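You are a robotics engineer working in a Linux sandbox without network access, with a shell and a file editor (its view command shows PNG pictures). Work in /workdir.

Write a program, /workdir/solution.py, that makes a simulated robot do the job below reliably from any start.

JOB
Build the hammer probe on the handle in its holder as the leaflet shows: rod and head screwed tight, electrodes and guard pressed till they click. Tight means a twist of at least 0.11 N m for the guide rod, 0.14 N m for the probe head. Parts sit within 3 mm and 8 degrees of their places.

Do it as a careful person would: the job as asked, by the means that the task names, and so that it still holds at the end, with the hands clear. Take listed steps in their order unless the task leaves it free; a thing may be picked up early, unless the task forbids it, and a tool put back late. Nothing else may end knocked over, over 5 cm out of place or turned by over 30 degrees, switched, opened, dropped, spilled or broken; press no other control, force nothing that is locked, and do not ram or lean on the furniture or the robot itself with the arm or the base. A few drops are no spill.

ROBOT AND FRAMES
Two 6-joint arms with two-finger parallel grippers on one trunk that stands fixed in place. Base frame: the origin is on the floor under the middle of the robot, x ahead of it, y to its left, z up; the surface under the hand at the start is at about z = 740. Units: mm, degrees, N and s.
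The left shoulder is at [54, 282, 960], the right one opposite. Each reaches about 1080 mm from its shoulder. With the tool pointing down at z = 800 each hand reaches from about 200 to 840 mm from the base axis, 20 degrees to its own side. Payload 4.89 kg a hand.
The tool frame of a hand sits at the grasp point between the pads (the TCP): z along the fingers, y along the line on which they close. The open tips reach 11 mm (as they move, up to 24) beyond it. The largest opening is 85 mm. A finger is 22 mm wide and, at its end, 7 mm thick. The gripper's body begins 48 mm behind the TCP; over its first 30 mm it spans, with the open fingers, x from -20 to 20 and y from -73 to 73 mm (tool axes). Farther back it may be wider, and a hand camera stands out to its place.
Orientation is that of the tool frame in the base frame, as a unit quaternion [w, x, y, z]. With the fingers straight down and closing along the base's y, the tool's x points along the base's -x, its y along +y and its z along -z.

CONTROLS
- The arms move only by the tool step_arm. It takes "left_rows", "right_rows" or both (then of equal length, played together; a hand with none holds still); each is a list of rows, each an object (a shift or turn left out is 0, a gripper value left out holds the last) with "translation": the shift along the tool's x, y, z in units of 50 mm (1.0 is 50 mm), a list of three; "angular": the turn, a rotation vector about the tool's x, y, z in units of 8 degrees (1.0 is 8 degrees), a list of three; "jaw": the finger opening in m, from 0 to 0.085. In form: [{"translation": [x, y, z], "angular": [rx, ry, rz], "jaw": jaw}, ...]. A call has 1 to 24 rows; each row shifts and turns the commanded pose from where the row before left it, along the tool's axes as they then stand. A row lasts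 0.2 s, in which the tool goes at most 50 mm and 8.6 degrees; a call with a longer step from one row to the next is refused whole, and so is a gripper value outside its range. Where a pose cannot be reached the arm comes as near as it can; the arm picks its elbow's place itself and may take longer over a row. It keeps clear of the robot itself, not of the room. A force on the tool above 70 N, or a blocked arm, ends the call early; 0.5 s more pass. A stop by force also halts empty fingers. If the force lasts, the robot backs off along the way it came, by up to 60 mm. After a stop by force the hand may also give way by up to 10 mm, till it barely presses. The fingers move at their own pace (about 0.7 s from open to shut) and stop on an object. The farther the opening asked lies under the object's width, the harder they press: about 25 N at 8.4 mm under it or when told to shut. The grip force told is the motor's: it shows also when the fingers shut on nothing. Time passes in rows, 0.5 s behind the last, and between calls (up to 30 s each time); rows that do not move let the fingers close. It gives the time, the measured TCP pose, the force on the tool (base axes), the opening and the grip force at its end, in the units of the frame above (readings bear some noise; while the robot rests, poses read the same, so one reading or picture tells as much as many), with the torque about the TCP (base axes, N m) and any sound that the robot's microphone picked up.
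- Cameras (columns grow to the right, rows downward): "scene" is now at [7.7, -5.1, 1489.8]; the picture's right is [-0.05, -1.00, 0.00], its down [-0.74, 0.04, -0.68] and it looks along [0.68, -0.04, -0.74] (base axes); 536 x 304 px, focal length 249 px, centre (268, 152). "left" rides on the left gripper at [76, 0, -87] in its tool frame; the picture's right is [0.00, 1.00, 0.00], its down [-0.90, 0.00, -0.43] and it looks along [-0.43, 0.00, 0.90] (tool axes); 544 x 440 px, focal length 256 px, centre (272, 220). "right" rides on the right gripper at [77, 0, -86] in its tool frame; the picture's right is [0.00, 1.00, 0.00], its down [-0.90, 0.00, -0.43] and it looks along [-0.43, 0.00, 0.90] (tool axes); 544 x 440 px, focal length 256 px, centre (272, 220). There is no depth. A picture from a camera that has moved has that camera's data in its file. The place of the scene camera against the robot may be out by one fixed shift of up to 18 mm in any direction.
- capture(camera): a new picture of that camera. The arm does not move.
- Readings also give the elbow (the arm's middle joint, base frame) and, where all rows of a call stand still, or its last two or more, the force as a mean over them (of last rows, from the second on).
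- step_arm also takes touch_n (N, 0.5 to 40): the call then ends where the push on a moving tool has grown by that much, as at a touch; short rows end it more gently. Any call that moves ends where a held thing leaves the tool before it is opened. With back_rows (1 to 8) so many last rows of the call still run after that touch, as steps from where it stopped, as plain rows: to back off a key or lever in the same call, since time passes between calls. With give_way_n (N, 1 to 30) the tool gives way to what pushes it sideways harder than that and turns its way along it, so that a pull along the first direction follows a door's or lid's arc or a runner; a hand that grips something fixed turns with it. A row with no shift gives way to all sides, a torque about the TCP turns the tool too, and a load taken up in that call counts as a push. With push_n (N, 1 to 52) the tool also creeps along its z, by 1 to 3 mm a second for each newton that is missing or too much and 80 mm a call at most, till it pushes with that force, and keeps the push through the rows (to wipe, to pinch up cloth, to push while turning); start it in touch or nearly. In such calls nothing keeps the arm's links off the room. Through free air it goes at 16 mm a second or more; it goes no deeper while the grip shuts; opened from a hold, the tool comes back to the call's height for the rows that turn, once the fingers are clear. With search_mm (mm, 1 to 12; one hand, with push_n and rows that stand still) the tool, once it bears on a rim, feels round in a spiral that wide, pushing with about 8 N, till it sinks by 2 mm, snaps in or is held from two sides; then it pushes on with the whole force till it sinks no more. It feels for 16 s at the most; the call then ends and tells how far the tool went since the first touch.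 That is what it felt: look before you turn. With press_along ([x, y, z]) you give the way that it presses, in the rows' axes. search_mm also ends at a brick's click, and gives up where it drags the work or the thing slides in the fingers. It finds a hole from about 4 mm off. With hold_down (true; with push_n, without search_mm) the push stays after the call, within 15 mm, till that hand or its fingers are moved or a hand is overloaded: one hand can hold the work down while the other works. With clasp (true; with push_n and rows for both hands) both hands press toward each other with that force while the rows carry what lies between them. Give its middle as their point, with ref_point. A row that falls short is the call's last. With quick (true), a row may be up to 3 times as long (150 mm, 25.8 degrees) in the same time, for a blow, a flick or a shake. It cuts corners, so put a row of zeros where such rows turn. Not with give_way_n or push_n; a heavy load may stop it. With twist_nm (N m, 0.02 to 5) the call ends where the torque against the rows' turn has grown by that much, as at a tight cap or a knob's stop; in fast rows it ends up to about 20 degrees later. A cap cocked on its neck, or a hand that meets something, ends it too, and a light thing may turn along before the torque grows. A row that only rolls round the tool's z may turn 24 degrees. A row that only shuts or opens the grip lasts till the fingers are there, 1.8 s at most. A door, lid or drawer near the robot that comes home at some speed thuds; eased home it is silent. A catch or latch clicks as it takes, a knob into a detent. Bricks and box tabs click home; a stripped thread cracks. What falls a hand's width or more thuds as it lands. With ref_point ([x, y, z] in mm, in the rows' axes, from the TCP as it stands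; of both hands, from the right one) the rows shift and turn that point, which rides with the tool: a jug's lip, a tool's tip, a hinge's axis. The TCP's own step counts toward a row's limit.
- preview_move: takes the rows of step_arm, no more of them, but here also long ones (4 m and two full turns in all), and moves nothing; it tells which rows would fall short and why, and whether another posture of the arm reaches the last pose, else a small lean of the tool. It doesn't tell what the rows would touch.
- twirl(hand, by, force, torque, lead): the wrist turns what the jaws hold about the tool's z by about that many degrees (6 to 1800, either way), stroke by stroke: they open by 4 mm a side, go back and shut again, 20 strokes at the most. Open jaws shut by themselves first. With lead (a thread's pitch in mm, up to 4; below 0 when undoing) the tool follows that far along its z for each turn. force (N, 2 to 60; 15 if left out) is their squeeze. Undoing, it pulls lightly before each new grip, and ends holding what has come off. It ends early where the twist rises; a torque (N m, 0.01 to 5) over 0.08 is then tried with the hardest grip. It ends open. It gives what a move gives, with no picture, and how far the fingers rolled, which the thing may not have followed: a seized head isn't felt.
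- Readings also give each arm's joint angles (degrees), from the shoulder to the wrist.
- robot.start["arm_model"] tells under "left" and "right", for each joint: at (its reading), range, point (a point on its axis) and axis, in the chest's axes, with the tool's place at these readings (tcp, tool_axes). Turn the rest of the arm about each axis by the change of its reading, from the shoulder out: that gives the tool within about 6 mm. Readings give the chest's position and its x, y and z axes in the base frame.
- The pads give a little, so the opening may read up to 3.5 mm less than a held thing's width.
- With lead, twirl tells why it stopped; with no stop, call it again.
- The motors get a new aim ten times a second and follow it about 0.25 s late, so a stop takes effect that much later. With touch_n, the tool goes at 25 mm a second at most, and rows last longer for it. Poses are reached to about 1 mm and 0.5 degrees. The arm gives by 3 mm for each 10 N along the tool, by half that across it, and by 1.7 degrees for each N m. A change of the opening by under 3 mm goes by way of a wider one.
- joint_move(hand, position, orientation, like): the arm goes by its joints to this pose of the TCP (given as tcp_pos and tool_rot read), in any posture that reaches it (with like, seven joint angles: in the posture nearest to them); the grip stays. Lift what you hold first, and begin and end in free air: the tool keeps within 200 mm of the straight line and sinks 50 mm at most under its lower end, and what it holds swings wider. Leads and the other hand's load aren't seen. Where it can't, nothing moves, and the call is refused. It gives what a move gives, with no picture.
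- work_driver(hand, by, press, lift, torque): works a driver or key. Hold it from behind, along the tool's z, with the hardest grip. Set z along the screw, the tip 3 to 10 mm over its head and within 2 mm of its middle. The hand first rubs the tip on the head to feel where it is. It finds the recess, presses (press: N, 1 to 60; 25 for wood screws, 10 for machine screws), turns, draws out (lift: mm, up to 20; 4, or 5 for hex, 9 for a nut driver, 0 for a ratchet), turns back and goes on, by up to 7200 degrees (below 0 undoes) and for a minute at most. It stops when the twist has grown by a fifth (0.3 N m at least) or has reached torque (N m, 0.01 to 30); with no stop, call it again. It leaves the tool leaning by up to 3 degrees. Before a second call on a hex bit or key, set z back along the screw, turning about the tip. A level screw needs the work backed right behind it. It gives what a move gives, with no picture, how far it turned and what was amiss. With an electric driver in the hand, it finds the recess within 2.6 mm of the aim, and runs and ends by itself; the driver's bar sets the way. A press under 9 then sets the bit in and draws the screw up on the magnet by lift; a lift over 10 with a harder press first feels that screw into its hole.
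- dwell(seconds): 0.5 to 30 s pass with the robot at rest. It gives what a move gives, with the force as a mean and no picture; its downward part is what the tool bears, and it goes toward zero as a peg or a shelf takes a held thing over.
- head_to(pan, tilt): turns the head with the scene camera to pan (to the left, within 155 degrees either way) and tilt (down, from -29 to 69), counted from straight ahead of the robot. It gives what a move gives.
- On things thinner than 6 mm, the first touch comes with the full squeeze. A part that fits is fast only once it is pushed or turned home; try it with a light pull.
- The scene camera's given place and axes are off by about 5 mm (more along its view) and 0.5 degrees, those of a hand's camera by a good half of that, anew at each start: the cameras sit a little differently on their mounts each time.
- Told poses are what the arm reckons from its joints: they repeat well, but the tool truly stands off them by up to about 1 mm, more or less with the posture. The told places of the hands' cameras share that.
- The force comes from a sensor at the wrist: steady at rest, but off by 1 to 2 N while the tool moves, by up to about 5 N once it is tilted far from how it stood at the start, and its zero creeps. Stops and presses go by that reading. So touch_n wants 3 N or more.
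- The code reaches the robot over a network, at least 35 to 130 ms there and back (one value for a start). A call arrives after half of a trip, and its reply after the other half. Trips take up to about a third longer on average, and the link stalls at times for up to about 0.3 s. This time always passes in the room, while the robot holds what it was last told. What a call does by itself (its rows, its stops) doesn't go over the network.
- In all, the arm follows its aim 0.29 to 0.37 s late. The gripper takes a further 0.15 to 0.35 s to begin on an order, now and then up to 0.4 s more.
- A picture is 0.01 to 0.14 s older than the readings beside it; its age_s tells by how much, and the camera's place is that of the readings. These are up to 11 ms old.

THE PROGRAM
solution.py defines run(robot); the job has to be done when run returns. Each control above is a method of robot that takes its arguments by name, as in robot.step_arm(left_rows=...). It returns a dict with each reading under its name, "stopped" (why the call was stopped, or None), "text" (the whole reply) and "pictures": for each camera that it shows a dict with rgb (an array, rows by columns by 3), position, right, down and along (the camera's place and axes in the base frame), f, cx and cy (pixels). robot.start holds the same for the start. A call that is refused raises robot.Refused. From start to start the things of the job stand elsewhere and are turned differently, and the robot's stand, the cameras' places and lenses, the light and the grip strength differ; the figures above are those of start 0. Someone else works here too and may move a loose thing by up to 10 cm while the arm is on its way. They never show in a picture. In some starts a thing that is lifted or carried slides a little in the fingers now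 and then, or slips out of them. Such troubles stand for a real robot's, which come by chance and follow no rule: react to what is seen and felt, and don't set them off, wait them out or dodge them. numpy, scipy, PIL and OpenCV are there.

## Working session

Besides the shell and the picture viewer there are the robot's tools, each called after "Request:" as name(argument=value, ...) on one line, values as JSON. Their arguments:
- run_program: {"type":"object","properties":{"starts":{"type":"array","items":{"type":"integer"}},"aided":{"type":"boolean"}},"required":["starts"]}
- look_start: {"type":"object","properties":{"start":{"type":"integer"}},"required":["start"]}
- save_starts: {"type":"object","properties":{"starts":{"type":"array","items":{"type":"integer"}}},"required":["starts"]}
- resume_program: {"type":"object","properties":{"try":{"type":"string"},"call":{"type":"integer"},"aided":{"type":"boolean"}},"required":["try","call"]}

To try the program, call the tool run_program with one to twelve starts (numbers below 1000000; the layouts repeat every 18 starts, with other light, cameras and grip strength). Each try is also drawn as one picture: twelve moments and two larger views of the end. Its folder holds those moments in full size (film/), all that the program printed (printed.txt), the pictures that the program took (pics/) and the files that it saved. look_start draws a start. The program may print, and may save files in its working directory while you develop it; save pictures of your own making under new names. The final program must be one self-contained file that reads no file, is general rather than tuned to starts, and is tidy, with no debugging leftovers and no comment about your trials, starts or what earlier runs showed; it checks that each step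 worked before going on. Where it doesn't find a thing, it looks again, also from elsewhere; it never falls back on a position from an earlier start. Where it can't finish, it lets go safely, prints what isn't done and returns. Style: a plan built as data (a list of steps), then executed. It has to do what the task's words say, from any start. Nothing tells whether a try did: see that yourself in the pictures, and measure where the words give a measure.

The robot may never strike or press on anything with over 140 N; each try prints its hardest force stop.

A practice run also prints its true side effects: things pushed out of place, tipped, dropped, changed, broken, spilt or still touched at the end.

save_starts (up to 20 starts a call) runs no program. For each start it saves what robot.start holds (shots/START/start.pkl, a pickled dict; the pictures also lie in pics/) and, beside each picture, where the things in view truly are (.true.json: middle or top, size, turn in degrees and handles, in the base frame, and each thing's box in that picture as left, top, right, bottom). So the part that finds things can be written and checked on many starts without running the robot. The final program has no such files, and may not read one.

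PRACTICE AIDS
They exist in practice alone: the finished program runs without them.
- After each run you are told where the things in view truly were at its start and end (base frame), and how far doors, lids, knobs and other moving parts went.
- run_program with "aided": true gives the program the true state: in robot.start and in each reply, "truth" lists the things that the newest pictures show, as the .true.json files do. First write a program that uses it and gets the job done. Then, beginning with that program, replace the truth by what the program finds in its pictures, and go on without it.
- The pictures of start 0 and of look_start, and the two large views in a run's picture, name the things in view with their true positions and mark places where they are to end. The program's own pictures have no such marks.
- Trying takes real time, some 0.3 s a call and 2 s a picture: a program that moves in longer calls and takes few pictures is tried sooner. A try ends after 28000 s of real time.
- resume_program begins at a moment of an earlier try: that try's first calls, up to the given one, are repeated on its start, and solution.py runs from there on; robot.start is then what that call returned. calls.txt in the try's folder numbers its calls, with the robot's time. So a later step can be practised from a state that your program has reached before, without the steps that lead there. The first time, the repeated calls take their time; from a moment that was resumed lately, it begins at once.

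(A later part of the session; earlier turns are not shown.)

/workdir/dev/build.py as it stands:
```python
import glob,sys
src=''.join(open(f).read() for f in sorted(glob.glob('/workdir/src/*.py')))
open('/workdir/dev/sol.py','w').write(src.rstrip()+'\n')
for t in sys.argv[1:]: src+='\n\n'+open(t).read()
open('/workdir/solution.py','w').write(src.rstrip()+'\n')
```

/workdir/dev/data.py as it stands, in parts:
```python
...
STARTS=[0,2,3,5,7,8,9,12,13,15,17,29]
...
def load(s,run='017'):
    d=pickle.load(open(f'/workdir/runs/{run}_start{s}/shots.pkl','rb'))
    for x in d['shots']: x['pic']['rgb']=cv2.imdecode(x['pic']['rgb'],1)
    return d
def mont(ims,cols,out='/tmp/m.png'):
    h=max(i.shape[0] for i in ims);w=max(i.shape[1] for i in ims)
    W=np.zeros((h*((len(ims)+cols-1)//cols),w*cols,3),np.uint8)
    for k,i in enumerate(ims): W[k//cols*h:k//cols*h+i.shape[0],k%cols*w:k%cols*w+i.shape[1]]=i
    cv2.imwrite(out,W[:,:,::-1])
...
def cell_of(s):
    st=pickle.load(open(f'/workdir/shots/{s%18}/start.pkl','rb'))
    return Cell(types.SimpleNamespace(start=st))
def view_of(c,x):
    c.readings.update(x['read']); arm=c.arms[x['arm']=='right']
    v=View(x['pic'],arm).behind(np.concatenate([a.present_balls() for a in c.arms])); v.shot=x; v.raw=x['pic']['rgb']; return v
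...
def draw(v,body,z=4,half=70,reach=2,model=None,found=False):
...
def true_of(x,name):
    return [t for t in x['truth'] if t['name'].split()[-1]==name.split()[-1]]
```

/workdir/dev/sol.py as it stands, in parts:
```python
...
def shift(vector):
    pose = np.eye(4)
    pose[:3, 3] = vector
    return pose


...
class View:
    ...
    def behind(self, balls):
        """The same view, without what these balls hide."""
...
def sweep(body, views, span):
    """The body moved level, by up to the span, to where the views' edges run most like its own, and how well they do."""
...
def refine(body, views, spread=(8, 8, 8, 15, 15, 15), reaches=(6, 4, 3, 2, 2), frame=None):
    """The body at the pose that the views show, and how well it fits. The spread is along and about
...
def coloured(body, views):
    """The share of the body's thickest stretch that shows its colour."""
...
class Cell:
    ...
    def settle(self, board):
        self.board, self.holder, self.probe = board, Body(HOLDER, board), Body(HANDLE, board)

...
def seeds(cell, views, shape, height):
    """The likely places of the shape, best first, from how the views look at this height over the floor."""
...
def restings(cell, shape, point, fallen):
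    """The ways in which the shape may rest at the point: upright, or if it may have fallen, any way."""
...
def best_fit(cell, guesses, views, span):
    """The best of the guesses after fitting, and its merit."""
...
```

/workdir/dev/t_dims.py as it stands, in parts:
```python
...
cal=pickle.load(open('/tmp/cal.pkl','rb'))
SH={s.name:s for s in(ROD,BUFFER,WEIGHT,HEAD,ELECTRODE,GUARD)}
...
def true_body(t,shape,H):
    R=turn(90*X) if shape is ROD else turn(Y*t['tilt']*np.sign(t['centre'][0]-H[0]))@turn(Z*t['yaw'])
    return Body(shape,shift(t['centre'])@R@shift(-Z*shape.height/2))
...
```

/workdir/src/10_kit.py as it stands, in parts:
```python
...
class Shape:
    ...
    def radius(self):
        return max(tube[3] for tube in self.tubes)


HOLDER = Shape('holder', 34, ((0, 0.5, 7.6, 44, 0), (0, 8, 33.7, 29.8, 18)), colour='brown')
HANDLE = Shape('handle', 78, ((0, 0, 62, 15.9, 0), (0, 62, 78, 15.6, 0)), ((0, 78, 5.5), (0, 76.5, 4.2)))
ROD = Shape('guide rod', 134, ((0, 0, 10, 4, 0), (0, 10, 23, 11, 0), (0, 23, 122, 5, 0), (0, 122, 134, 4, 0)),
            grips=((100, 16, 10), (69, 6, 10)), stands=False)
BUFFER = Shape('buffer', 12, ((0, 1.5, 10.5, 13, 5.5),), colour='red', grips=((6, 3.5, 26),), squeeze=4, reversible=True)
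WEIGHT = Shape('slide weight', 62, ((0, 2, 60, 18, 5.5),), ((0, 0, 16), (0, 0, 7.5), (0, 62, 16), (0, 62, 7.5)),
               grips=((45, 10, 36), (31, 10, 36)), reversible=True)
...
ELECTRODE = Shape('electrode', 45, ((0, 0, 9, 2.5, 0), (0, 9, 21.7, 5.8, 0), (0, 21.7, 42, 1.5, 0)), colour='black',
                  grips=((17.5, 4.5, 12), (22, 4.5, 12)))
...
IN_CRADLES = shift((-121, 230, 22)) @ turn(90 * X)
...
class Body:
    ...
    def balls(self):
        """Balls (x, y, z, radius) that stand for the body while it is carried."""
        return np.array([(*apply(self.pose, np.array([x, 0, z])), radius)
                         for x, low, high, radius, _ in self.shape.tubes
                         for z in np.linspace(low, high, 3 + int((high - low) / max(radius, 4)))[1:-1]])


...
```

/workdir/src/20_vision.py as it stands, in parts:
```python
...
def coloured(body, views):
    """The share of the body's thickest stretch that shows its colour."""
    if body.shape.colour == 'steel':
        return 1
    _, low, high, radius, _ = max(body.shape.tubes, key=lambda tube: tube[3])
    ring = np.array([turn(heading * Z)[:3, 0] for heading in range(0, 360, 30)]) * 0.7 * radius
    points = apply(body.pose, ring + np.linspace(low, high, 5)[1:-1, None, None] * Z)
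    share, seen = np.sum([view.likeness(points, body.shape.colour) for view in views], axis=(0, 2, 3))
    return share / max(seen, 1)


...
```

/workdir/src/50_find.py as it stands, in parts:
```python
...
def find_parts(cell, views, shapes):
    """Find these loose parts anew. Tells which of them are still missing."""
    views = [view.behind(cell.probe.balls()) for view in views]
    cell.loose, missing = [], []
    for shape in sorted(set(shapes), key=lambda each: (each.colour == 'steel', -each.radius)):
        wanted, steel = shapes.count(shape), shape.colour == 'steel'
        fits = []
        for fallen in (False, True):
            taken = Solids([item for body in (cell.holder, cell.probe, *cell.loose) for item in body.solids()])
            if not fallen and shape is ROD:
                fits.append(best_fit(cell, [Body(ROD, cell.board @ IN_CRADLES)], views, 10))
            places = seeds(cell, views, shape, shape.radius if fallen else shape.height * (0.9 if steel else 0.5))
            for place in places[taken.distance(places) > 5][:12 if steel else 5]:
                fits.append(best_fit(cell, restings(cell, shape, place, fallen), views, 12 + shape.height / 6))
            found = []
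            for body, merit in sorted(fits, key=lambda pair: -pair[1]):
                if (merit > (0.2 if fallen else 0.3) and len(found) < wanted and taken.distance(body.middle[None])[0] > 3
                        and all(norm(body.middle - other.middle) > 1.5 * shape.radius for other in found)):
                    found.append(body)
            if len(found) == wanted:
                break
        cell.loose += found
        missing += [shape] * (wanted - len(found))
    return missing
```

```bash
cd /workdir && cat > /tmp/a.py <<'E'
from data import *
from t_dims import cal,SH,true_body
ims=[]
for s in (0,2,7,8,9,12,13):
    d=load(s); c=cell_of(s)
    H=np.array([t for t in d['truth'] if t['name']=='probe handle'][0]['centre'])
    V=[view_of(c,x) for x in d['shots'] if x['tag']=='survey']
    for a in c.arms: a.mount=cal[s,a.name][0]
    c.settle(shift((*H[:2],749))); V=[v.behind(c.probe.balls()) for v in V]
    P=seeds(c,V,ELECTRODE,16)
    for t in d['truth']:
        if t['name'].endswith('electrode'):
            b=true_body(t,ELECTRODE,H); D=norm((P-b.middle)[:,:2],axis=1); k=D.argmin()
            f,m=best_fit(c,restings(c,ELECTRODE,P[k],False),V,19)
            g,sc=refine(b,V,reaches=(3,2,2))
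            print(s,'ele',t['centre'],'rank',k,'of',len(P),'d %.0f'%D[k],'merit %.2f'%m,f and norm(f.middle-b.middle).round(1),'true score %.2f col %.2f'%(sc,coloured(g,V)))
        if t['name'].endswith('rod'):
            b=true_body(t,ROD,H); g0=Body(ROD,c.board@IN_CRADLES); g,sc=sweep(g0,V,10); f,m=best_fit(c,[g0],V,10)
            print(s,'rod',(g0.middle-b.middle).round(),(g.middle-b.middle).round(),round(sc,2),f and (f.middle-b.middle).round(),round(m,2))
            if s in(8,13): ims+=[draw(v,b,4,60) for v in V]
mont(ims,4)
E
dev/py /tmp/a.py
```

```text
0 rod [0. 0. 0.] [ 0. -1.  0.] 0.38 [ 1. -1. -1.] 0.31
0 ele [800.0, 27.0, 771.0] rank 1 of 158 d 3 merit 0.40 3.2 true score 0.41 col 0.86
0 ele [588.0, -78.0, 771.0] rank 0 of 158 d 1 merit 0.45 2.5 true score 0.47 col 0.84
2 rod [0. 0. 0.] [0. 0. 0.] 0.35 [ 1.  1. -2.] 0.39
2 ele [556.0, -114.0, 771.0] rank 6 of 83 d 3 merit 0.49 1.5 true score 0.49 col 0.69
2 ele [569.0, -56.0, 771.0] rank 4 of 83 d 3 merit 0.45 2.2 true score 0.46 col 0.69
7 rod [0. 0. 0.] [1. 0. 0.] 0.42 [ 1. -0. -1.] 0.38
7 ele [501.0, -110.0, 762.0] rank 0 of 93 d 1 merit 0.35 2.2 true score 0.38 col 0.81
7 ele [603.0, -99.0, 771.0] rank 4 of 93 d 1 merit 0.46 1.2 true score 0.47 col 0.71
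8 rod [0. 0. 0.] [1. 0. 0.] 0.35 [ 3. -1. -0.] 0.27
8 ele [799.0, -160.0, 771.0] rank 1 of 115 d 1 merit 0.42 2.5 true score 0.43 col 0.85
8 ele [657.0, -166.0, 771.0] rank 2 of 115 d 1 merit 0.38 1.6 true score 0.39 col 0.85
9 rod [0. 0. 0.] [0. 1. 0.] 0.33 [ 1.  0. -1.] 0.26
9 ele [825.0, -306.0, 771.0] rank 0 of 110 d 1 merit 0.35 1.7 true score 0.36 col 0.82
9 ele [524.0, -150.0, 771.0] rank 3 of 110 d 2 merit 0.40 1.2 true score 0.41 col 0.67
12 rod [0. 0. 0.] [ 1. -1.  0.] 0.39 [ 1. -0. -3.] 0.34
12 ele [562.0, 52.0, 771.0] rank 1 of 88 d 1 merit 0.34 2.1 true score 0.34 col 0.72
12 ele [696.0, 149.0, 771.0] rank 0 of 88 d 1 merit 0.34 1.0 true score 0.34 col 0.74
13 rod [0. 0. 0.] [2. 0. 0.] 0.36 [ 4. -0.  3.] 0.28
13 ele [672.0, 7.0, 771.0] rank 1 of 81 d 2 merit 0.30 2.7 true score 0.30 col 0.94
13 ele [627.0, -126.0, 771.0] rank 0 of 81 d 1 merit 0.32 3.7 true score 0.33 col 0.98
```

View /tmp/m.png

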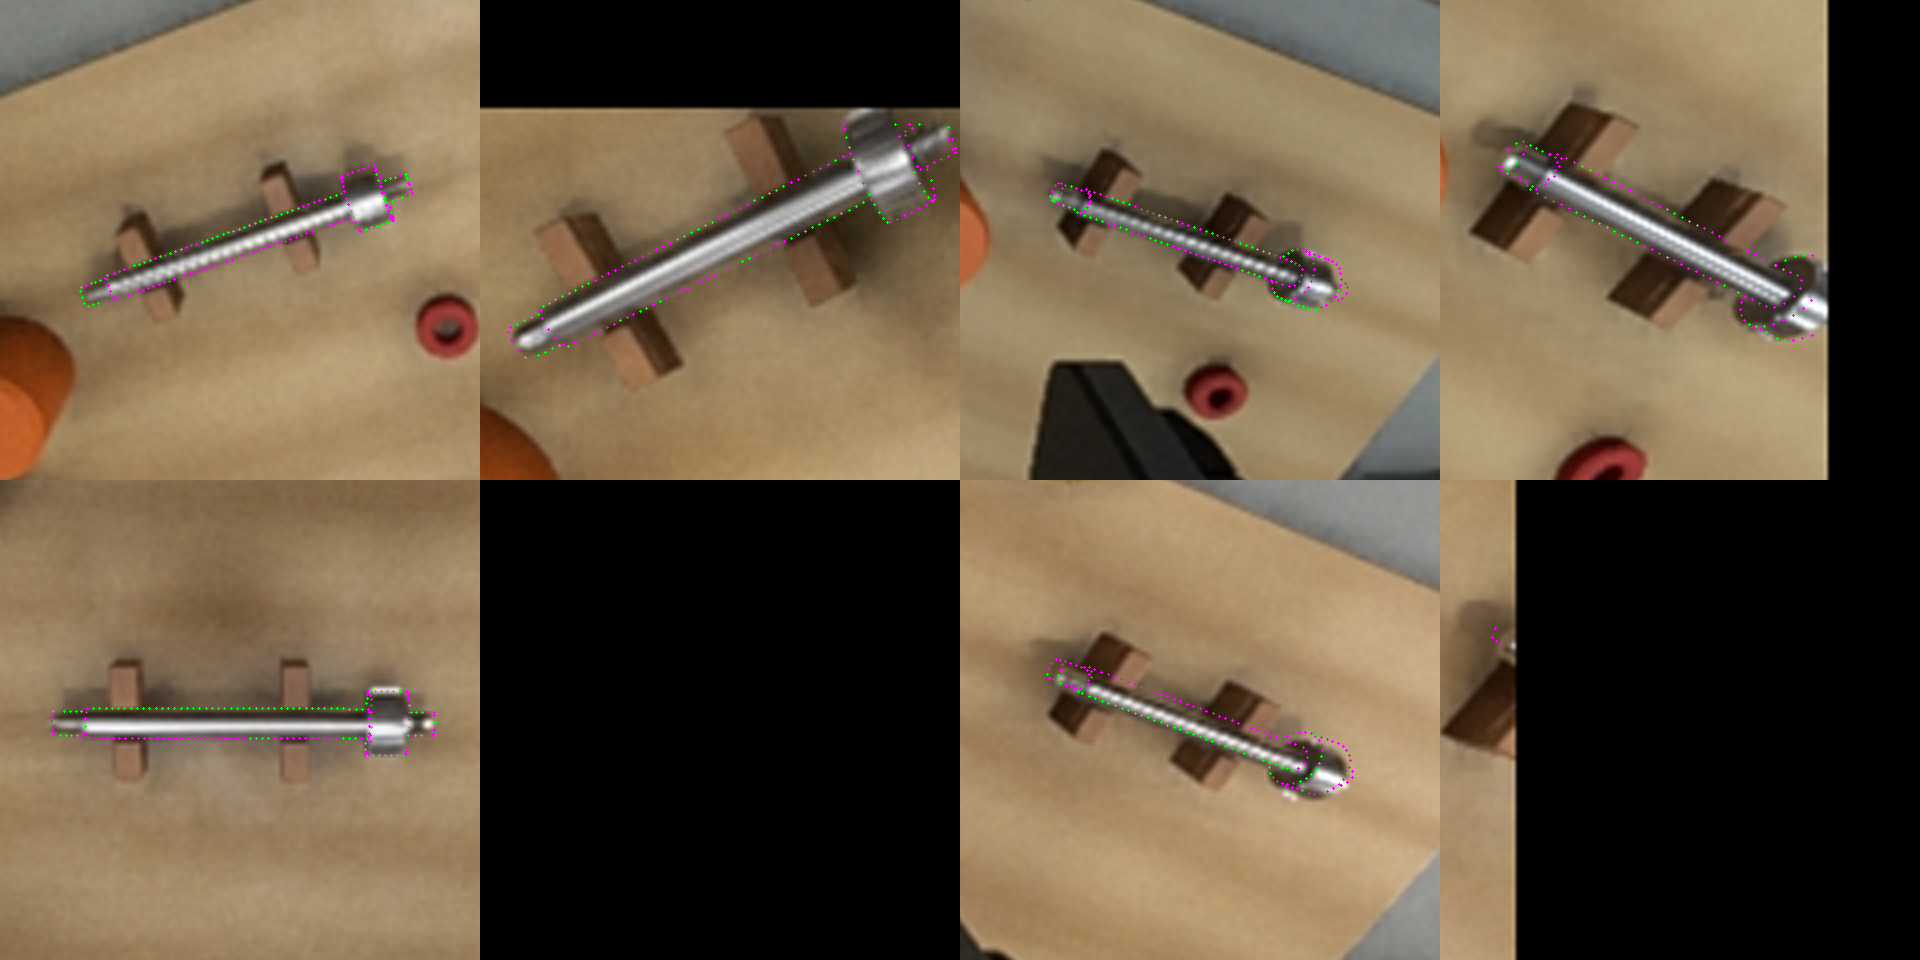

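```bash
cd /workdir && python - <<'E'
p='src/10_kit.py'; s=open(p).read()
s=s.replace('''        return max(tube[3] for tube in self.tubes)

''','''        return max(tube[3] for tube in self.tubes)

    @property
    def bulk(self):
        """The tube that shows most."""
        return max(self.tubes, key=lambda tube: (tube[2] - tube[1]) * tube[3])

''',1)
open(p,'w').write(s)
p='src/20_vision.py'; s=open(p).read()
s=s.replace('''    """The share of the body's thickest stretch that shows its colour."""
    if body.shape.colour == 'steel':
        return 1
    _, low, high, radius, _ = max(body.shape.tubes, key=lambda tube: tube[3])
''','''    """The share of the body's bulk that shows its colour."""
    _, low, high, radius, _ = body.shape.bulk
''')
s=s.replace("np.linspace(low, high, 5)[1:-1, None, None]","np.linspace(low, high, 7)[1:-1, None, None]")
open(p,'w').write(s)
p='src/50_find.py'; s=open(p).read()
s=s.replace("shape.radius if fallen else shape.height * (0.9 if steel else 0.5))","shape.radius if fallen else shape.height if steel else np.mean(shape.bulk[1:3]))")
s=s.replace("[:12 if steel else 5]","[:10]")
s=s.replace("(0.2 if fallen else 0.3)","(0.2 if fallen else 0.25)")
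open(p,'w').write(s)
E
python dev/build.py; cat > /tmp/a.py <<'E'
from data import *
from t_dims import cal,SH,true_body
for s in STARTS:
    d=load(s); c=cell_of(s)
    H=np.array([t for t in d['truth'] if t['name']=='probe handle'][0]['centre'])
    V=[view_of(c,x) for x in d['shots'] if x['tag']=='survey']
    for a in c.arms: a.mount=cal[s,a.name][0]
    c.settle(shift((*H[:2],749))); V=[v.behind(c.probe.balls()) for v in V]
    print(s,end=' ')
    for sh in (ROD,WEIGHT):
        b=true_body([t for t in d['truth'] if t['name']==sh.name][0],sh,H); b,sc=refine(b,V,reaches=(3,2,2))
        W=[view_of(c,x) for x in d['shots'] if x['tag'][0]==sh.name]; b2,sc2=refine(b,W,reaches=(3,2,2))
        print(sh.name[-3:],'%.2f c%.2f s%.2f near %.2f c%.2f'%(sc,coloured(b,V),sweep(b,V,1)[1],sc2,coloured(b2,W)),end=' false ')
        P=seeds(c,V,sh,sh.radius); R=[]
        for p in P[:14]:
            g=sorted((sweep(g,V,22) for g in restings(c,sh,p,True)),key=lambda p:-p[1])[0][0]; g,sc=refine(g,V,reaches=(5,4,3,2,2))
            if norm(g.middle-b.middle)>30: R.append((sc,coloured(g,V),sweep(g,V,1)[1],g.middle-H))
        for r in sorted(R,key=lambda r:-r[0])[:2]: print('%.2f c%.2f s%.2f'%r[:3],r[3][:2].round(),end=' ')
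        print('|',end=' ')
    print()
E
dev/py /tmp/a.py
```

```text
0 rod 0.37 c0.84 s0.40 near 0.28 c0.69 false 0.24 c0.40 s0.23 [-102. -193.] 0.21 c0.62 s0.25 [-198.  -28.] | ght 0.56 c0.42 s0.61 near 0.63 c0.54 false 0.31 c0.45 s0.25 [241. 147.] 0.28 c0.35 s0.28 [-214.   34.] | 
2 rod 0.39 c0.81 s0.35 near 0.47 c0.71 false 0.22 c0.75 s0.27 [-118.  194.] 0.20 c0.60 s0.24 [-122.  135.] | ght 0.53 c0.48 s0.64 near 0.66 c0.44 false 0.26 c0.35 s0.17 [259. 132.] 0.22 c0.15 s0.30 [-169.  -43.] | 
3 rod 0.36 c0.68 s0.39 near 0.43 c0.69 false 0.31 c0.51 s0.33 [-105. -193.] 0.25 c0.54 s0.24 [ -64. -193.] | ght 0.53 c0.47 s0.63 near 0.55 c0.33 false 0.32 c0.32 s0.32 [ -87. -211.] 0.23 c0.21 s0.33 [ -21. -374.] | 
5 rod 0.40 c0.82 s0.42 near 0.35 c0.78 false 0.24 c0.54 s0.32 [  60. -375.] 0.21 c0.30 s0.21 [-107. -195.] | ght 0.57 c0.41 s0.57 near 0.50 c0.36 false 0.20 c0.25 s0.32 [-186. -216.] 0.20 c0.31 s0.20 [-116. -288.] | 
7 rod 0.38 c0.82 s0.43 near 0.44 c0.78 false 0.25 c0.32 s0.22 [240. 123.] 0.24 c0.82 s0.25 [-118.  192.] | ght 0.55 c0.51 s0.62 near 0.68 c0.39 false 0.21 c0.30 s0.21 [255. 142.] 0.18 c0.20 s0.24 [-215. -107.] | 
8 rod 0.32 c0.84 s0.36 near 0.26 c0.66 false 0.33 c0.28 s0.33 [-105. -305.] 0.31 c0.38 s0.26 [ 226. -149.] | ght 0.52 c0.48 s0.69 near 0.28 c0.24 false 0.40 c0.24 s0.55 [  55. -448.] 0.24 c0.39 s0.36 [-209.  -79.] | 
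9 rod 0.28 c0.75 s0.35 near 0.43 c0.73 false 0.25 c0.44 s0.25 [-104. -195.] 0.22 c0.49 s0.19 [ -66. -195.] | ght 0.49 c0.36 s0.61 near 0.60 c0.44 false 0.27 c0.23 s0.30 [ -53. -214.] 0.26 c0.23 s0.34 [-101. -212.] | 
12 rod 0.34 c0.86 s0.38 near 0.27 c0.76 false 0.21 c0.46 s0.27 [-120.  229.] 0.18 c0.50 s0.27 [-198.   44.] | ght 0.50 c0.34 s0.65 near 0.54 c0.22 false 0.18 c0.44 s0.22 [-12. 319.] 0.17 c0.28 s0.28 [-174.  109.] | 
13 rod 0.31 c0.86 s0.36 near 0.40 c0.74 false 0.24 c0.46 s0.29 [ 102. -319.] 0.19 c0.80 s0.24 [-121.  194.] | ght 0.39 c0.41 s0.51 near 0.31 c0.14 false 0.19 c0.45 s0.28 [-214.   53.] 0.17 c0.37 s0.21 [-13.   1.] | 
15 rod 0.37 c0.82 s0.38 near 0.32 c0.68 false 0.22 c0.36 s0.23 [ -95. -196.] 0.21 c0.49 s0.30 [  67. -367.] | ght 0.50 c0.37 s0.63 near 0.52 c0.24 false 0.28 c0.28 s0.43 [-244.  419.] 0.28 c0.31 s0.28 [-209.   27.] | 
17 rod 0.35 c0.83 s0.32 near 0.42 c0.67 false 0.26 c0.53 s0.28 [ 101. -321.] 0.22 c0.79 s0.23 [-114.  193.] | ght 0.60 c0.47 s0.55 near 0.61 c0.40 false 0.29 c0.47 s0.29 [-207. -169.] 0.22 c0.41 s0.19 [259. -43.] | 
29 rod 0.36 c0.84 s0.39 near 0.38 c0.76 false 0.20 c0.49 s0.19 [-132.  290.] 0.17 c0.54 s0.21 [-196.  -44.] | ght 0.65 c0.67 s0.67 near 0.61 c0.38 false 0.26 c0.18 s0.35 [-92. 159.] 0.22 c0.19 s0.21 [ -88. -216.] | 
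```

```bash
cd /workdir && cat > /tmp/a.py <<'E'
from data import *
from t_dims import cal,SH,true_body
ims=[]
for s,sh in ((0,ROD),(8,ROD),(12,ROD),(8,WEIGHT)):
    d=load(s); c=cell_of(s)
    H=np.array([t for t in d['truth'] if t['name']=='probe handle'][0]['centre'])
    for a in c.arms: a.mount=cal[s,a.name][0]
    b=true_body([t for t in d['truth'] if t['name']==sh.name][0],sh,H)
    W=[view_of(c,x) for x in d['shots'] if x['tag'][0]==sh.name]; b2,sc2=refine(b,W,reaches=(3,2,2))
    print(s,b2.middle-b.middle,[t['centre'] for v in W for t in true_of(v.shot,sh.name)])
    ims+=[draw(v,b2,2,120) for v in W]
mont(ims,4)
E
dev/py /tmp/a.py; dev/py dev/t_find.py
```

```text
0 [-0.2685295  -0.48069611 -0.48997364] [[589.0, 193.0, 771.0], [589.0, 193.0, 771.0]]
8 [-0.45885083  0.22484669 -0.7851628 ] [[639.0, 93.0, 771.0], [639.0, 93.0, 771.0]]
12 [ 0.45770829  0.07912707 -1.63474424] [[589.0, 243.0, 771.0], [589.0, 243.0, 771.0]]
8 [-0.61411664  0.04243641 -0.09090112] [[822.0, 161.0, 780.0], [822.0, 161.0, 780.0]]
0 [(1, 0.52), (231, 0.09)] [(6, 0.6), (229, 0.1)] yaw -0.06 0.3s 1.9s  []
     gua 2.0/0.51 hea 2.2/0.50 buf 2.3/0.68 buf 2.7/0.65 ele 2.5/0.46 ele 3.0/0.41 wei 2.0/0.41 rod 1.7/0.31 | false rod 0.00 buf 0.22 wei 0.16 hea 0.12 ele 0.14 gua 0.00
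2 [(3, 0.54), (236, 0.1)] [(2, 0.55), (198, 0.11)] yaw -0.12 0.3s 2.1s  []
     gua 0.6/0.49 hea 1.2/0.41 buf 1.6/0.60 buf 1.6/0.57 ele 1.5/0.49 ele 2.2/0.45 wei 0.9/0.42 rod 2.8/0.39 | false rod 0.00 buf 0.20 wei 0.14 hea 0.12 ele 0.15 gua 0.00
3 [(6, 0.44), (290, 0.24)] [(3, 0.58), (268, 0.14)] yaw 0.03 0.3s 2.2s  []
     gua 1.3/0.54 hea 2.2/0.49 buf 0.8/0.67 buf 1.6/0.64 ele 1.8/0.41 ele 3.0/0.37 wei 1.5/0.42 rod 0.8/0.35 | false rod 0.00 buf 0.20 wei 0.08 hea 0.13 ele 0.11 gua 0.04
5 [(2, 0.53), (210, 0.17)] [(1, 0.58), (204, 0.13)] yaw -0.07 0.3s 2.1s  []
     gua 2.0/0.55 hea 3.2/0.45 buf 1.3/0.71 buf 2.0/0.64 ele 3.4/0.42 ele 5.2/0.42 wei 2.7/0.41 rod 0.9/0.40 | false rod 0.00 buf 0.20 wei 0.13 hea 0.13 ele 0.13 gua 0.04
7 [(4, 0.54), (214, 0.1)] [(1, 0.59), (195, 0.12)] yaw 0.09 0.3s 2.3s  []
     gua 1.8/0.52 hea 1.3/0.48 buf 2.5/0.64 buf 4.7/0.32 ele 1.2/0.46 ele 2.1/0.35 wei 0.8/0.45 rod 3.3/0.38 | false rod 0.00 buf 0.23 wei 0.12 hea 0.16 ele 0.11 gua 0.04
8 [(0, 0.55), (239, 0.22)] [(3, 0.62), (215, 0.21)] yaw 0.14 0.3s 2.3s  []
     gua 1.8/0.53 hea 1.9/0.39 buf 3.9/0.67 buf 2.4/0.66 ele 2.5/0.41 ele 1.6/0.38 wei 3.2/0.40 rod 9.0/0.28 | false rod 0.00 buf 0.21 wei 0.14 hea 0.10 ele 0.14 gua 0.00
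9 [(3, 0.42), (269, 0.16)] [(1, 0.57), (281, 0.19)] yaw 0.01 0.4s 2.3s  []
     gua 1.3/0.50 hea 0.3/0.41 buf 0.5/0.54 buf 2.3/0.32 ele 1.3/0.40 ele 1.7/0.35 wei 1.1/0.32 rod 1.5/0.27 | false rod 0.00 buf 0.20 wei 0.11 hea 0.10 ele 0.13 gua 0.00
12 [(2, 0.49), (131, 0.22)] [(5, 0.56), (144, 0.17)] yaw -0.05 0.3s 4.8s  []
     gua 1.5/0.49 hea 0.8/0.29 buf 2.0/0.64 buf 1.6/0.56 ele 2.1/0.34 ele 1.0/0.33 wei 0.9/0.32 rod 3.1/0.34 | false rod 0.00 buf 0.21 wei 0.10 hea 0.19 ele 0.12 gua 0.04
13 [(4, 0.49), (254, 0.22)] [(4, 0.57), (202, 0.17)] yaw -0.18 0.3s 2.0s  []
     gua 3.7/0.45 hea 1.1/0.31 buf 2.1/0.56 buf 1.4/0.55 ele 3.6/0.32 ele 3.4/0.29 wei 1.5/0.28 rod 4.9/0.29 | false rod 0.00 buf 0.22 wei 0.11 hea 0.11 ele 0.14 gua 0.03
15 [(3, 0.52), (125, 0.16)] [(4, 0.62), (163, 0.24)] yaw 0.12 0.3s 2.1s  []
     gua 1.5/0.51 hea 2.3/0.35 buf 1.2/0.61 buf 1.0/0.61 ele 1.8/0.35 ele 1.7/0.25 wei 0.9/0.33 rod 1.5/0.37 | false rod 0.00 buf 0.23 wei 0.12 hea 0.12 ele 0.12 gua 0.04
17 [(2, 0.45), (221, 0.25)] [(3, 0.57), (234, 0.08)] yaw -0.13 0.3s 2.4s  []
     gua 1.2/0.50 hea 1.4/0.42 buf 1.7/0.62 buf 7.8/0.36 ele 1.7/0.43 ele 3.7/0.40 wei 1.1/0.46 rod 1.3/0.36 | false rod 0.00 buf 0.21 wei 0.09 hea 0.10 ele 0.14 gua 0.04
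29 [(6, 0.5), (287, 0.26)] [(2, 0.57), (247, 0.14)] yaw -0.04 0.4s 2.5s  []
     gua 0.6/0.54 hea 0.9/0.48 buf 0.4/0.67 buf 1.1/0.65 ele 1.5/0.44 ele 1.4/0.42 wei 1.3/0.63 rod 1.7/0.36 | false rod 0.00 buf 0.19 wei 0.15 hea 0.07 ele 0.25 gua 0.04
```

View /tmp/m.png

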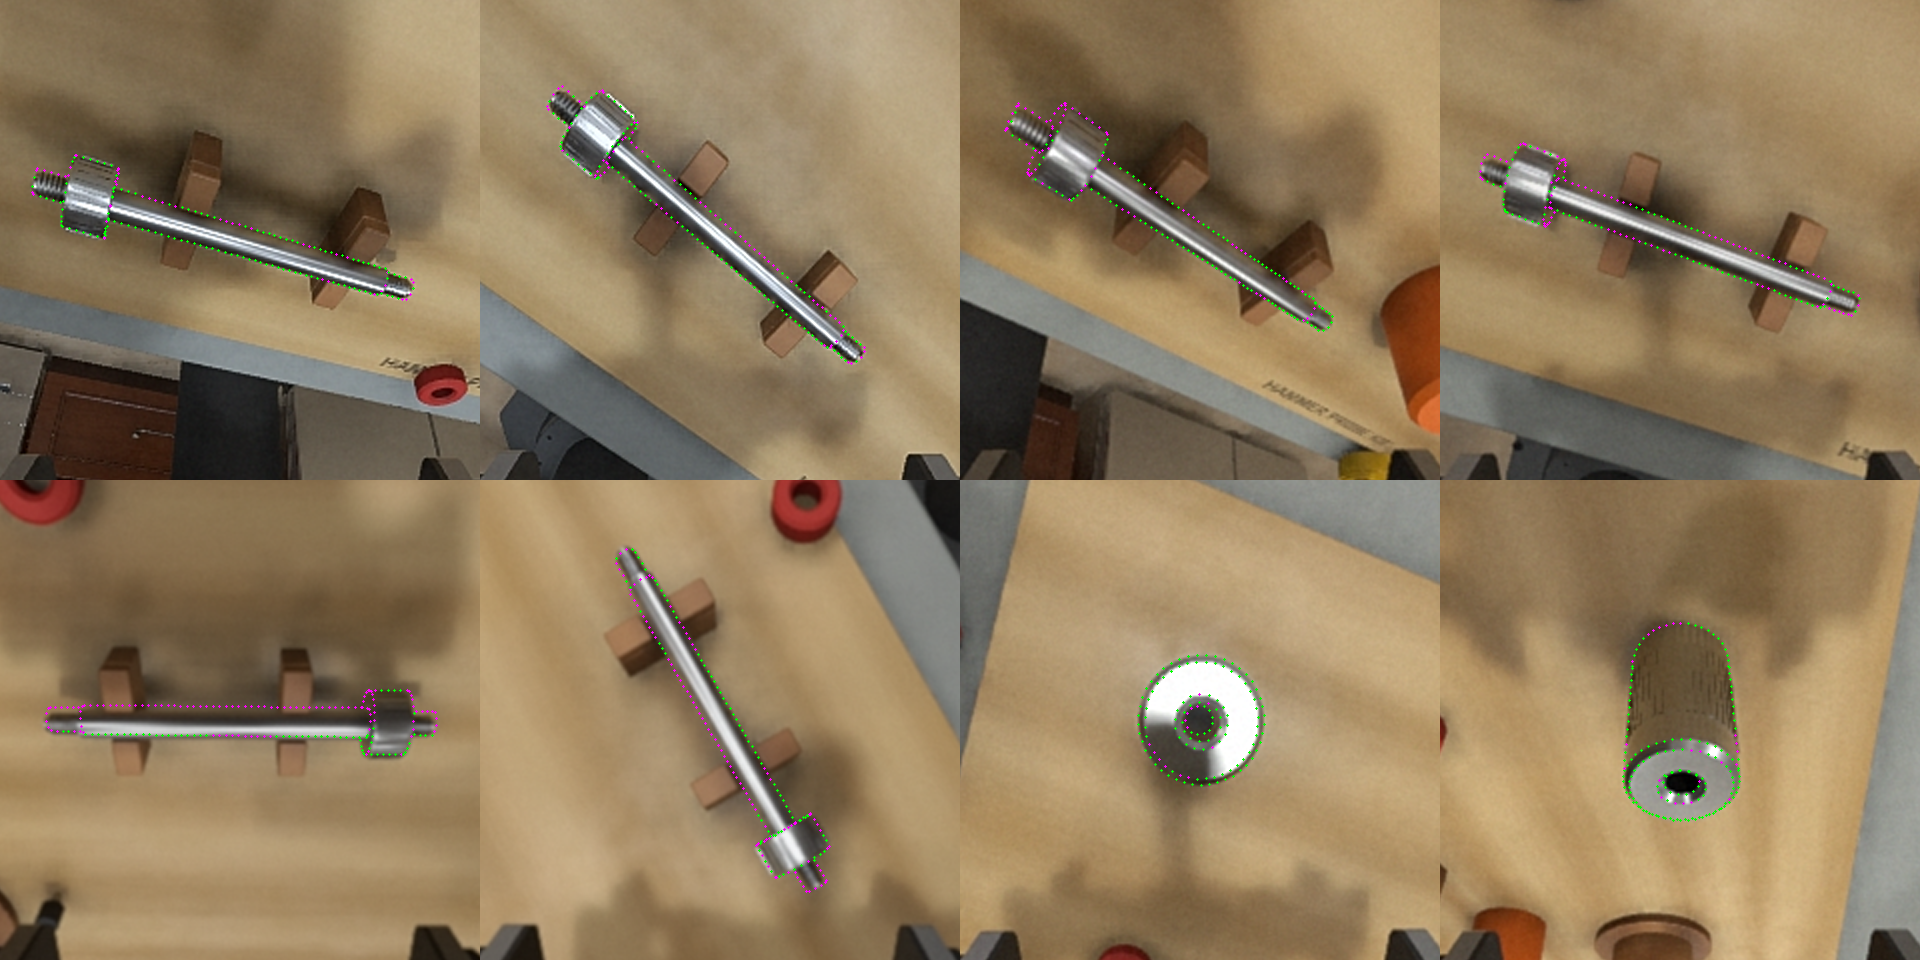

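```bash
cd /workdir && grep -h '^grip\|^up\|^down\|^touch\|^turn\|^dwell' runs/014_start0/printed.txt runs/015_start0/printed.txt runs/016_start1/printed.txt | cut -c1-210 | head -40; grep -h "left the" -r runs/01[456]*/printed.txt | cut -c1-330 | head -5
```

```text
grip t 294.1 real 23 [520.0, 52.9, 773.2] F [0.1, 0.1, 0.0] T [-0.03, 0.04, 0.01] 25.5 7.3 []
down t 303.0 real 37 [710.0, 29.2, 907.4] F [0.0, 0.0, 0.2] T [-0.02, 0.03, 0.0] 25.5 7.8 []
up t 305.9 real 40 [709.2, 29.6, 1029.6] F [0.4, -0.2, -0.4] T [0.01, 0.09, -0.02] 45.2 0.1 []
grip t 311.8 real 50 [782.4, 92.8, 806.6] F [-0.5, -0.2, 0.0] T [-0.02, -0.01, 0.0] 35.5 24.2 []
down t 321.4 real 68 [710.1, 29.5, 909.5] F [-0.2, -0.1, -2.8] T [0.0, -0.02, -0.01] 35.5 24.8 ["stopped in row 22 (left hand): the force on the tool changed by as much as was asked; the commanded pose now lies
up t 324.1 real 71 [709.7, 30.0, 1030.3] F [-0.4, -0.6, -0.9] T [0.07, -0.01, -0.01] 60.5 0.0 []
grip t 332.0 real 81 [743.9, -241.7, 773.5] F [0.0, -0.6, -0.1] T [0.1, -0.01, 0.01] 26.0 8.4 []
down t 340.5 real 96 [709.8, 30.8, 938.0] F [-0.5, -0.9, 5.5] T [0.03, -0.07, 0.0] 26.0 8.5 []
up t 343.6 real 100 [709.6, 30.6, 1030.3] F [-0.3, -0.1, -0.4] T [0.02, -0.04, -0.02] 45.5 0.1 []
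grip t 353.9 real 114 [763.2, 163.3, 773.3] F [0.2, -0.3, 0.2] T [0.02, 0.05, 0.0] 45.5 24.4 []
touch t 372.2 real 152 [709.5, 29.8, 975.0] F [0.1, -0.3, 0.7] T [0.02, 0.06, 0.0] 0.0 19.2 ["stopped in row 6 (left hand): the force on the tool changed by as much as was asked; the commanded pose now lies on 
turn j6=-151 t 376.2 real 165 [709.3, 30.2, 974.9] F [0.7, 0.0, 3.7] T [-0.01, 0.06, -0.01] 0.0 15.6 []
turn j6=131 t 384.3 real 187 [709.2, 29.7, 974.9] F [0.3, -0.1, 0.5] T [-0.02, 0.08, 0.04] 0.0 18.8 ['stopped in row 3 (left hand): the held thing left the tool; the commanded pose is now the measured one']
dwell [-0.05, 0.02, 0.16] t 385.6 real 192 [709.2, 29.7, 974.9] F [0.0, -0.7, 0.1] T [0.07, 0.02, -0.02] 0.0 18.9 []
dwell [-0.02, 0.01, 0.16] t 387.7 real 197 [709.3, 29.7, 975.0] F [-0.5, -0.1, -0.5] T [-0.01, -0.02, -0.02] 0.0 18.1 []
dwell [-0.03, 0.03, 0.2] t 389.7 real 201 [709.3, 29.7, 975.0] F [0.1, 0.1, -0.4] T [-0.02, 0.06, 0.01] 0.0 18.3 []
dwell [0.0, 0.02, 0.18] t 391.8 real 206 [709.3, 29.7, 975.0] F [-0.1, -0.3, -0.1] T [0.02, 0.02, -0.01] 0.0 18.2 []
dwell [-0.01, 0.03, 0.19] t 393.9 real 210 [709.3, 29.7, 975.0] F [0.0, 0.0, -0.3] T [-0.02, 0.02, 0.0] 0.0 18.1 []
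grip t 294.6 [762.5, 161.5, 772.9] F [-0.4, -0.4, 2.9] T [-0.01, 0.1, -0.01] 0.0 15.1 []
grip t 305.5 [779.2, 250.5, 773.1] F [-0.2, 0.0, 0.1] T [0.0, 0.02, -0.01] 46.0 25.0 []
touch t 325.7 [709.6, 30.0, 969.3] F [-0.7, -0.1, 0.9] T [0.04, 0.05, 0.01] 46.0 24.4 ['stopped in row 8 (left hand): the force on the tool changed by as much']
turn j6=-151 t 329.8 [710.4, 29.6, 968.2] F [-2.1, 0.2, 3.8] T [0.04, 0.16, 0.0] 45.5 24.3 []
turn j6=-151 t 341.5 [710.1, 29.9, 965.5] F [-0.1, -0.2, 3.6] T [-0.02, 0.06, 0.02] 45.5 25.2 []
turn j6=-151 t 353.2 [709.9, 30.1, 962.9] F [0.1, -0.1, 4.0] T [0.04, 0.09, 0.02] 45.2 24.7 []
turn j6=-151 t 365.1 [710.1, 29.8, 960.3] F [-0.2, -0.2, 3.6] T [0.03, 0.08, 0.03] 46.0 24.6 []
turn j6=-20 t 374.9 [709.7, 29.8, 957.7] F [-0.4, -0.9, 0.2] T [0.1, 0.03, -0.04] 45.2 24.6 ['stopped in row 9 (left hand): the torque grew by the amount asked; the']
dwell [-0.04, 0.03, 0.16] t 376.2 [709.7, 29.8, 957.7] F [-0.5, -0.2, -0.3] T [0.03, 0.0, -0.07] 45.2 24.4 []
dwell [-0.04, 0.06, 0.02] t 378.3 [709.7, 29.8, 957.7] F [-0.4, 0.0, 0.0] T [0.0, -0.01, 0.08] 45.2 24.9 []
dwell [0.01, 0.05, 0.01] t 380.4 [709.7, 29.8, 957.7] F [-0.4, -0.2, -0.3] T [0.03, -0.02, 0.11] 45.2 24.0 []
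dwell [-0.05, 0.02, -0.04] t 382.5 [709.7, 29.8, 957.7] F [-0.4, 0.1, -0.5] T [-0.02, -0.01, 0.13] 45.2 24.9 []
grip t 409.0 [799.8, 15.7, 782.0] F [0.0, -0.7, -0.3] T [0.1, 0.01, 0.01] 11.5 24.9 []
touch t 422.1 [702.0, 7.4, 991.7] F [-0.1, -0.5, 0.9] T [0.05, -0.02, 0.01] 11.5 25.2 ['stopped in row 10 (right hand): the force on the tool changed by as mu']
grip t 441.4 [586.2, -77.6, 772.5] F [-0.6, 3.7, 8.5] T [0.25, 0.09, 0.01] 11.5 24.8 []
touch t 450.5 [714.6, 40.4, 991.6] F [-0.1, -0.6, 0.9] T [0.06, -0.01, 0.0] 11.5 24.5 ['stopped in row 3 (right hand): the force on the tool changed by as muc']
grip t 12.1 [770.8, 69.6, 785.7] F [0.1, -0.4, 0.1] T [0.06, 0.01, 0.01] 11.9 20.6 []
touch t 21.6 [789.7, -163.8, 805.7] F [-0.1, 0.0, 1.3] T [-0.02, -0.01, 0.02] 11.9 21.1 ['heard: snap', "stopped in row 10 (right hand): the force on the tool changed by as much as was asked; the commanded pose
grip t 44.3 [906.1, -273.9, 776.6] F [-0.2, 0.2, 0.4] T [-0.04, -0.03, 0.03] 11.9 20.3 []
touch t 53.9 [788.4, -189.6, 805.5] F [0.0, -0.1, 1.0] T [0.04, -0.03, 0.02] 11.9 20.7 ['heard: snap', "stopped in row 10 (right hand): the force on the tool changed by as much as was asked; the commanded pose 
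grip t 77.1 [696.3, -119.3, 800.0] F [0.2, -0.5, 0.1] T [0.08, 0.04, 0.03] 49.3 21.0 []
touch t 85.2 [789.8, -176.9, 818.9] F [0.2, -0.2, 0.5] T [0.04, -0.03, 0.03] 48.6 20.8 ['heard: snap', "stopped in row 11 (right hand): the force on the tool changed by as much as was asked; the commanded pose 
STOP t: 355.9 | tcp_pos: [763.1, 162.4, 1004.9] | ft_force: [0.0, -0.4, -0.9] | ft_torque: [0.05, 0.02, 0.03] | finger_gap: 0.0 | grip_force: 19.4 | stopped in row 6 (left hand): the held thing left the tool; the commanded pose is now the measured one
turn j6=131 t 384.3 real 187 [709.2, 29.7, 974.9] F [0.3, -0.1, 0.5] T [-0.02, 0.08, 0.04] 0.0 18.8 ['stopped in row 3 (left hand): the held thing left the tool; the commanded pose is now the measured one']
STOP t: 295.7 | tcp_pos: [762.6, 162.7, 775.1] | ft_force: [0.0, 0.0, -0.4] | ft_torque: [-0.02, 0.05, 0.0] | finger_gap: 0.0 | grip_force: 18.9 | stopped in row 3 (left hand): the held thing left the tool; the commanded pose is now the measured one
STOP t: 79.8 | tcp_pos: [647.6, -123.4, 900.3] | ft_force: [0.1, -0.2, -1.1] | ft_torque: [0.03, 0.04, -0.02] | finger_gap: 0.0 | grip_force: 30.5 | heard: thud | stopped in row 7 (right hand): the held thing left the tool; the commanded pose is now the measured one
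```

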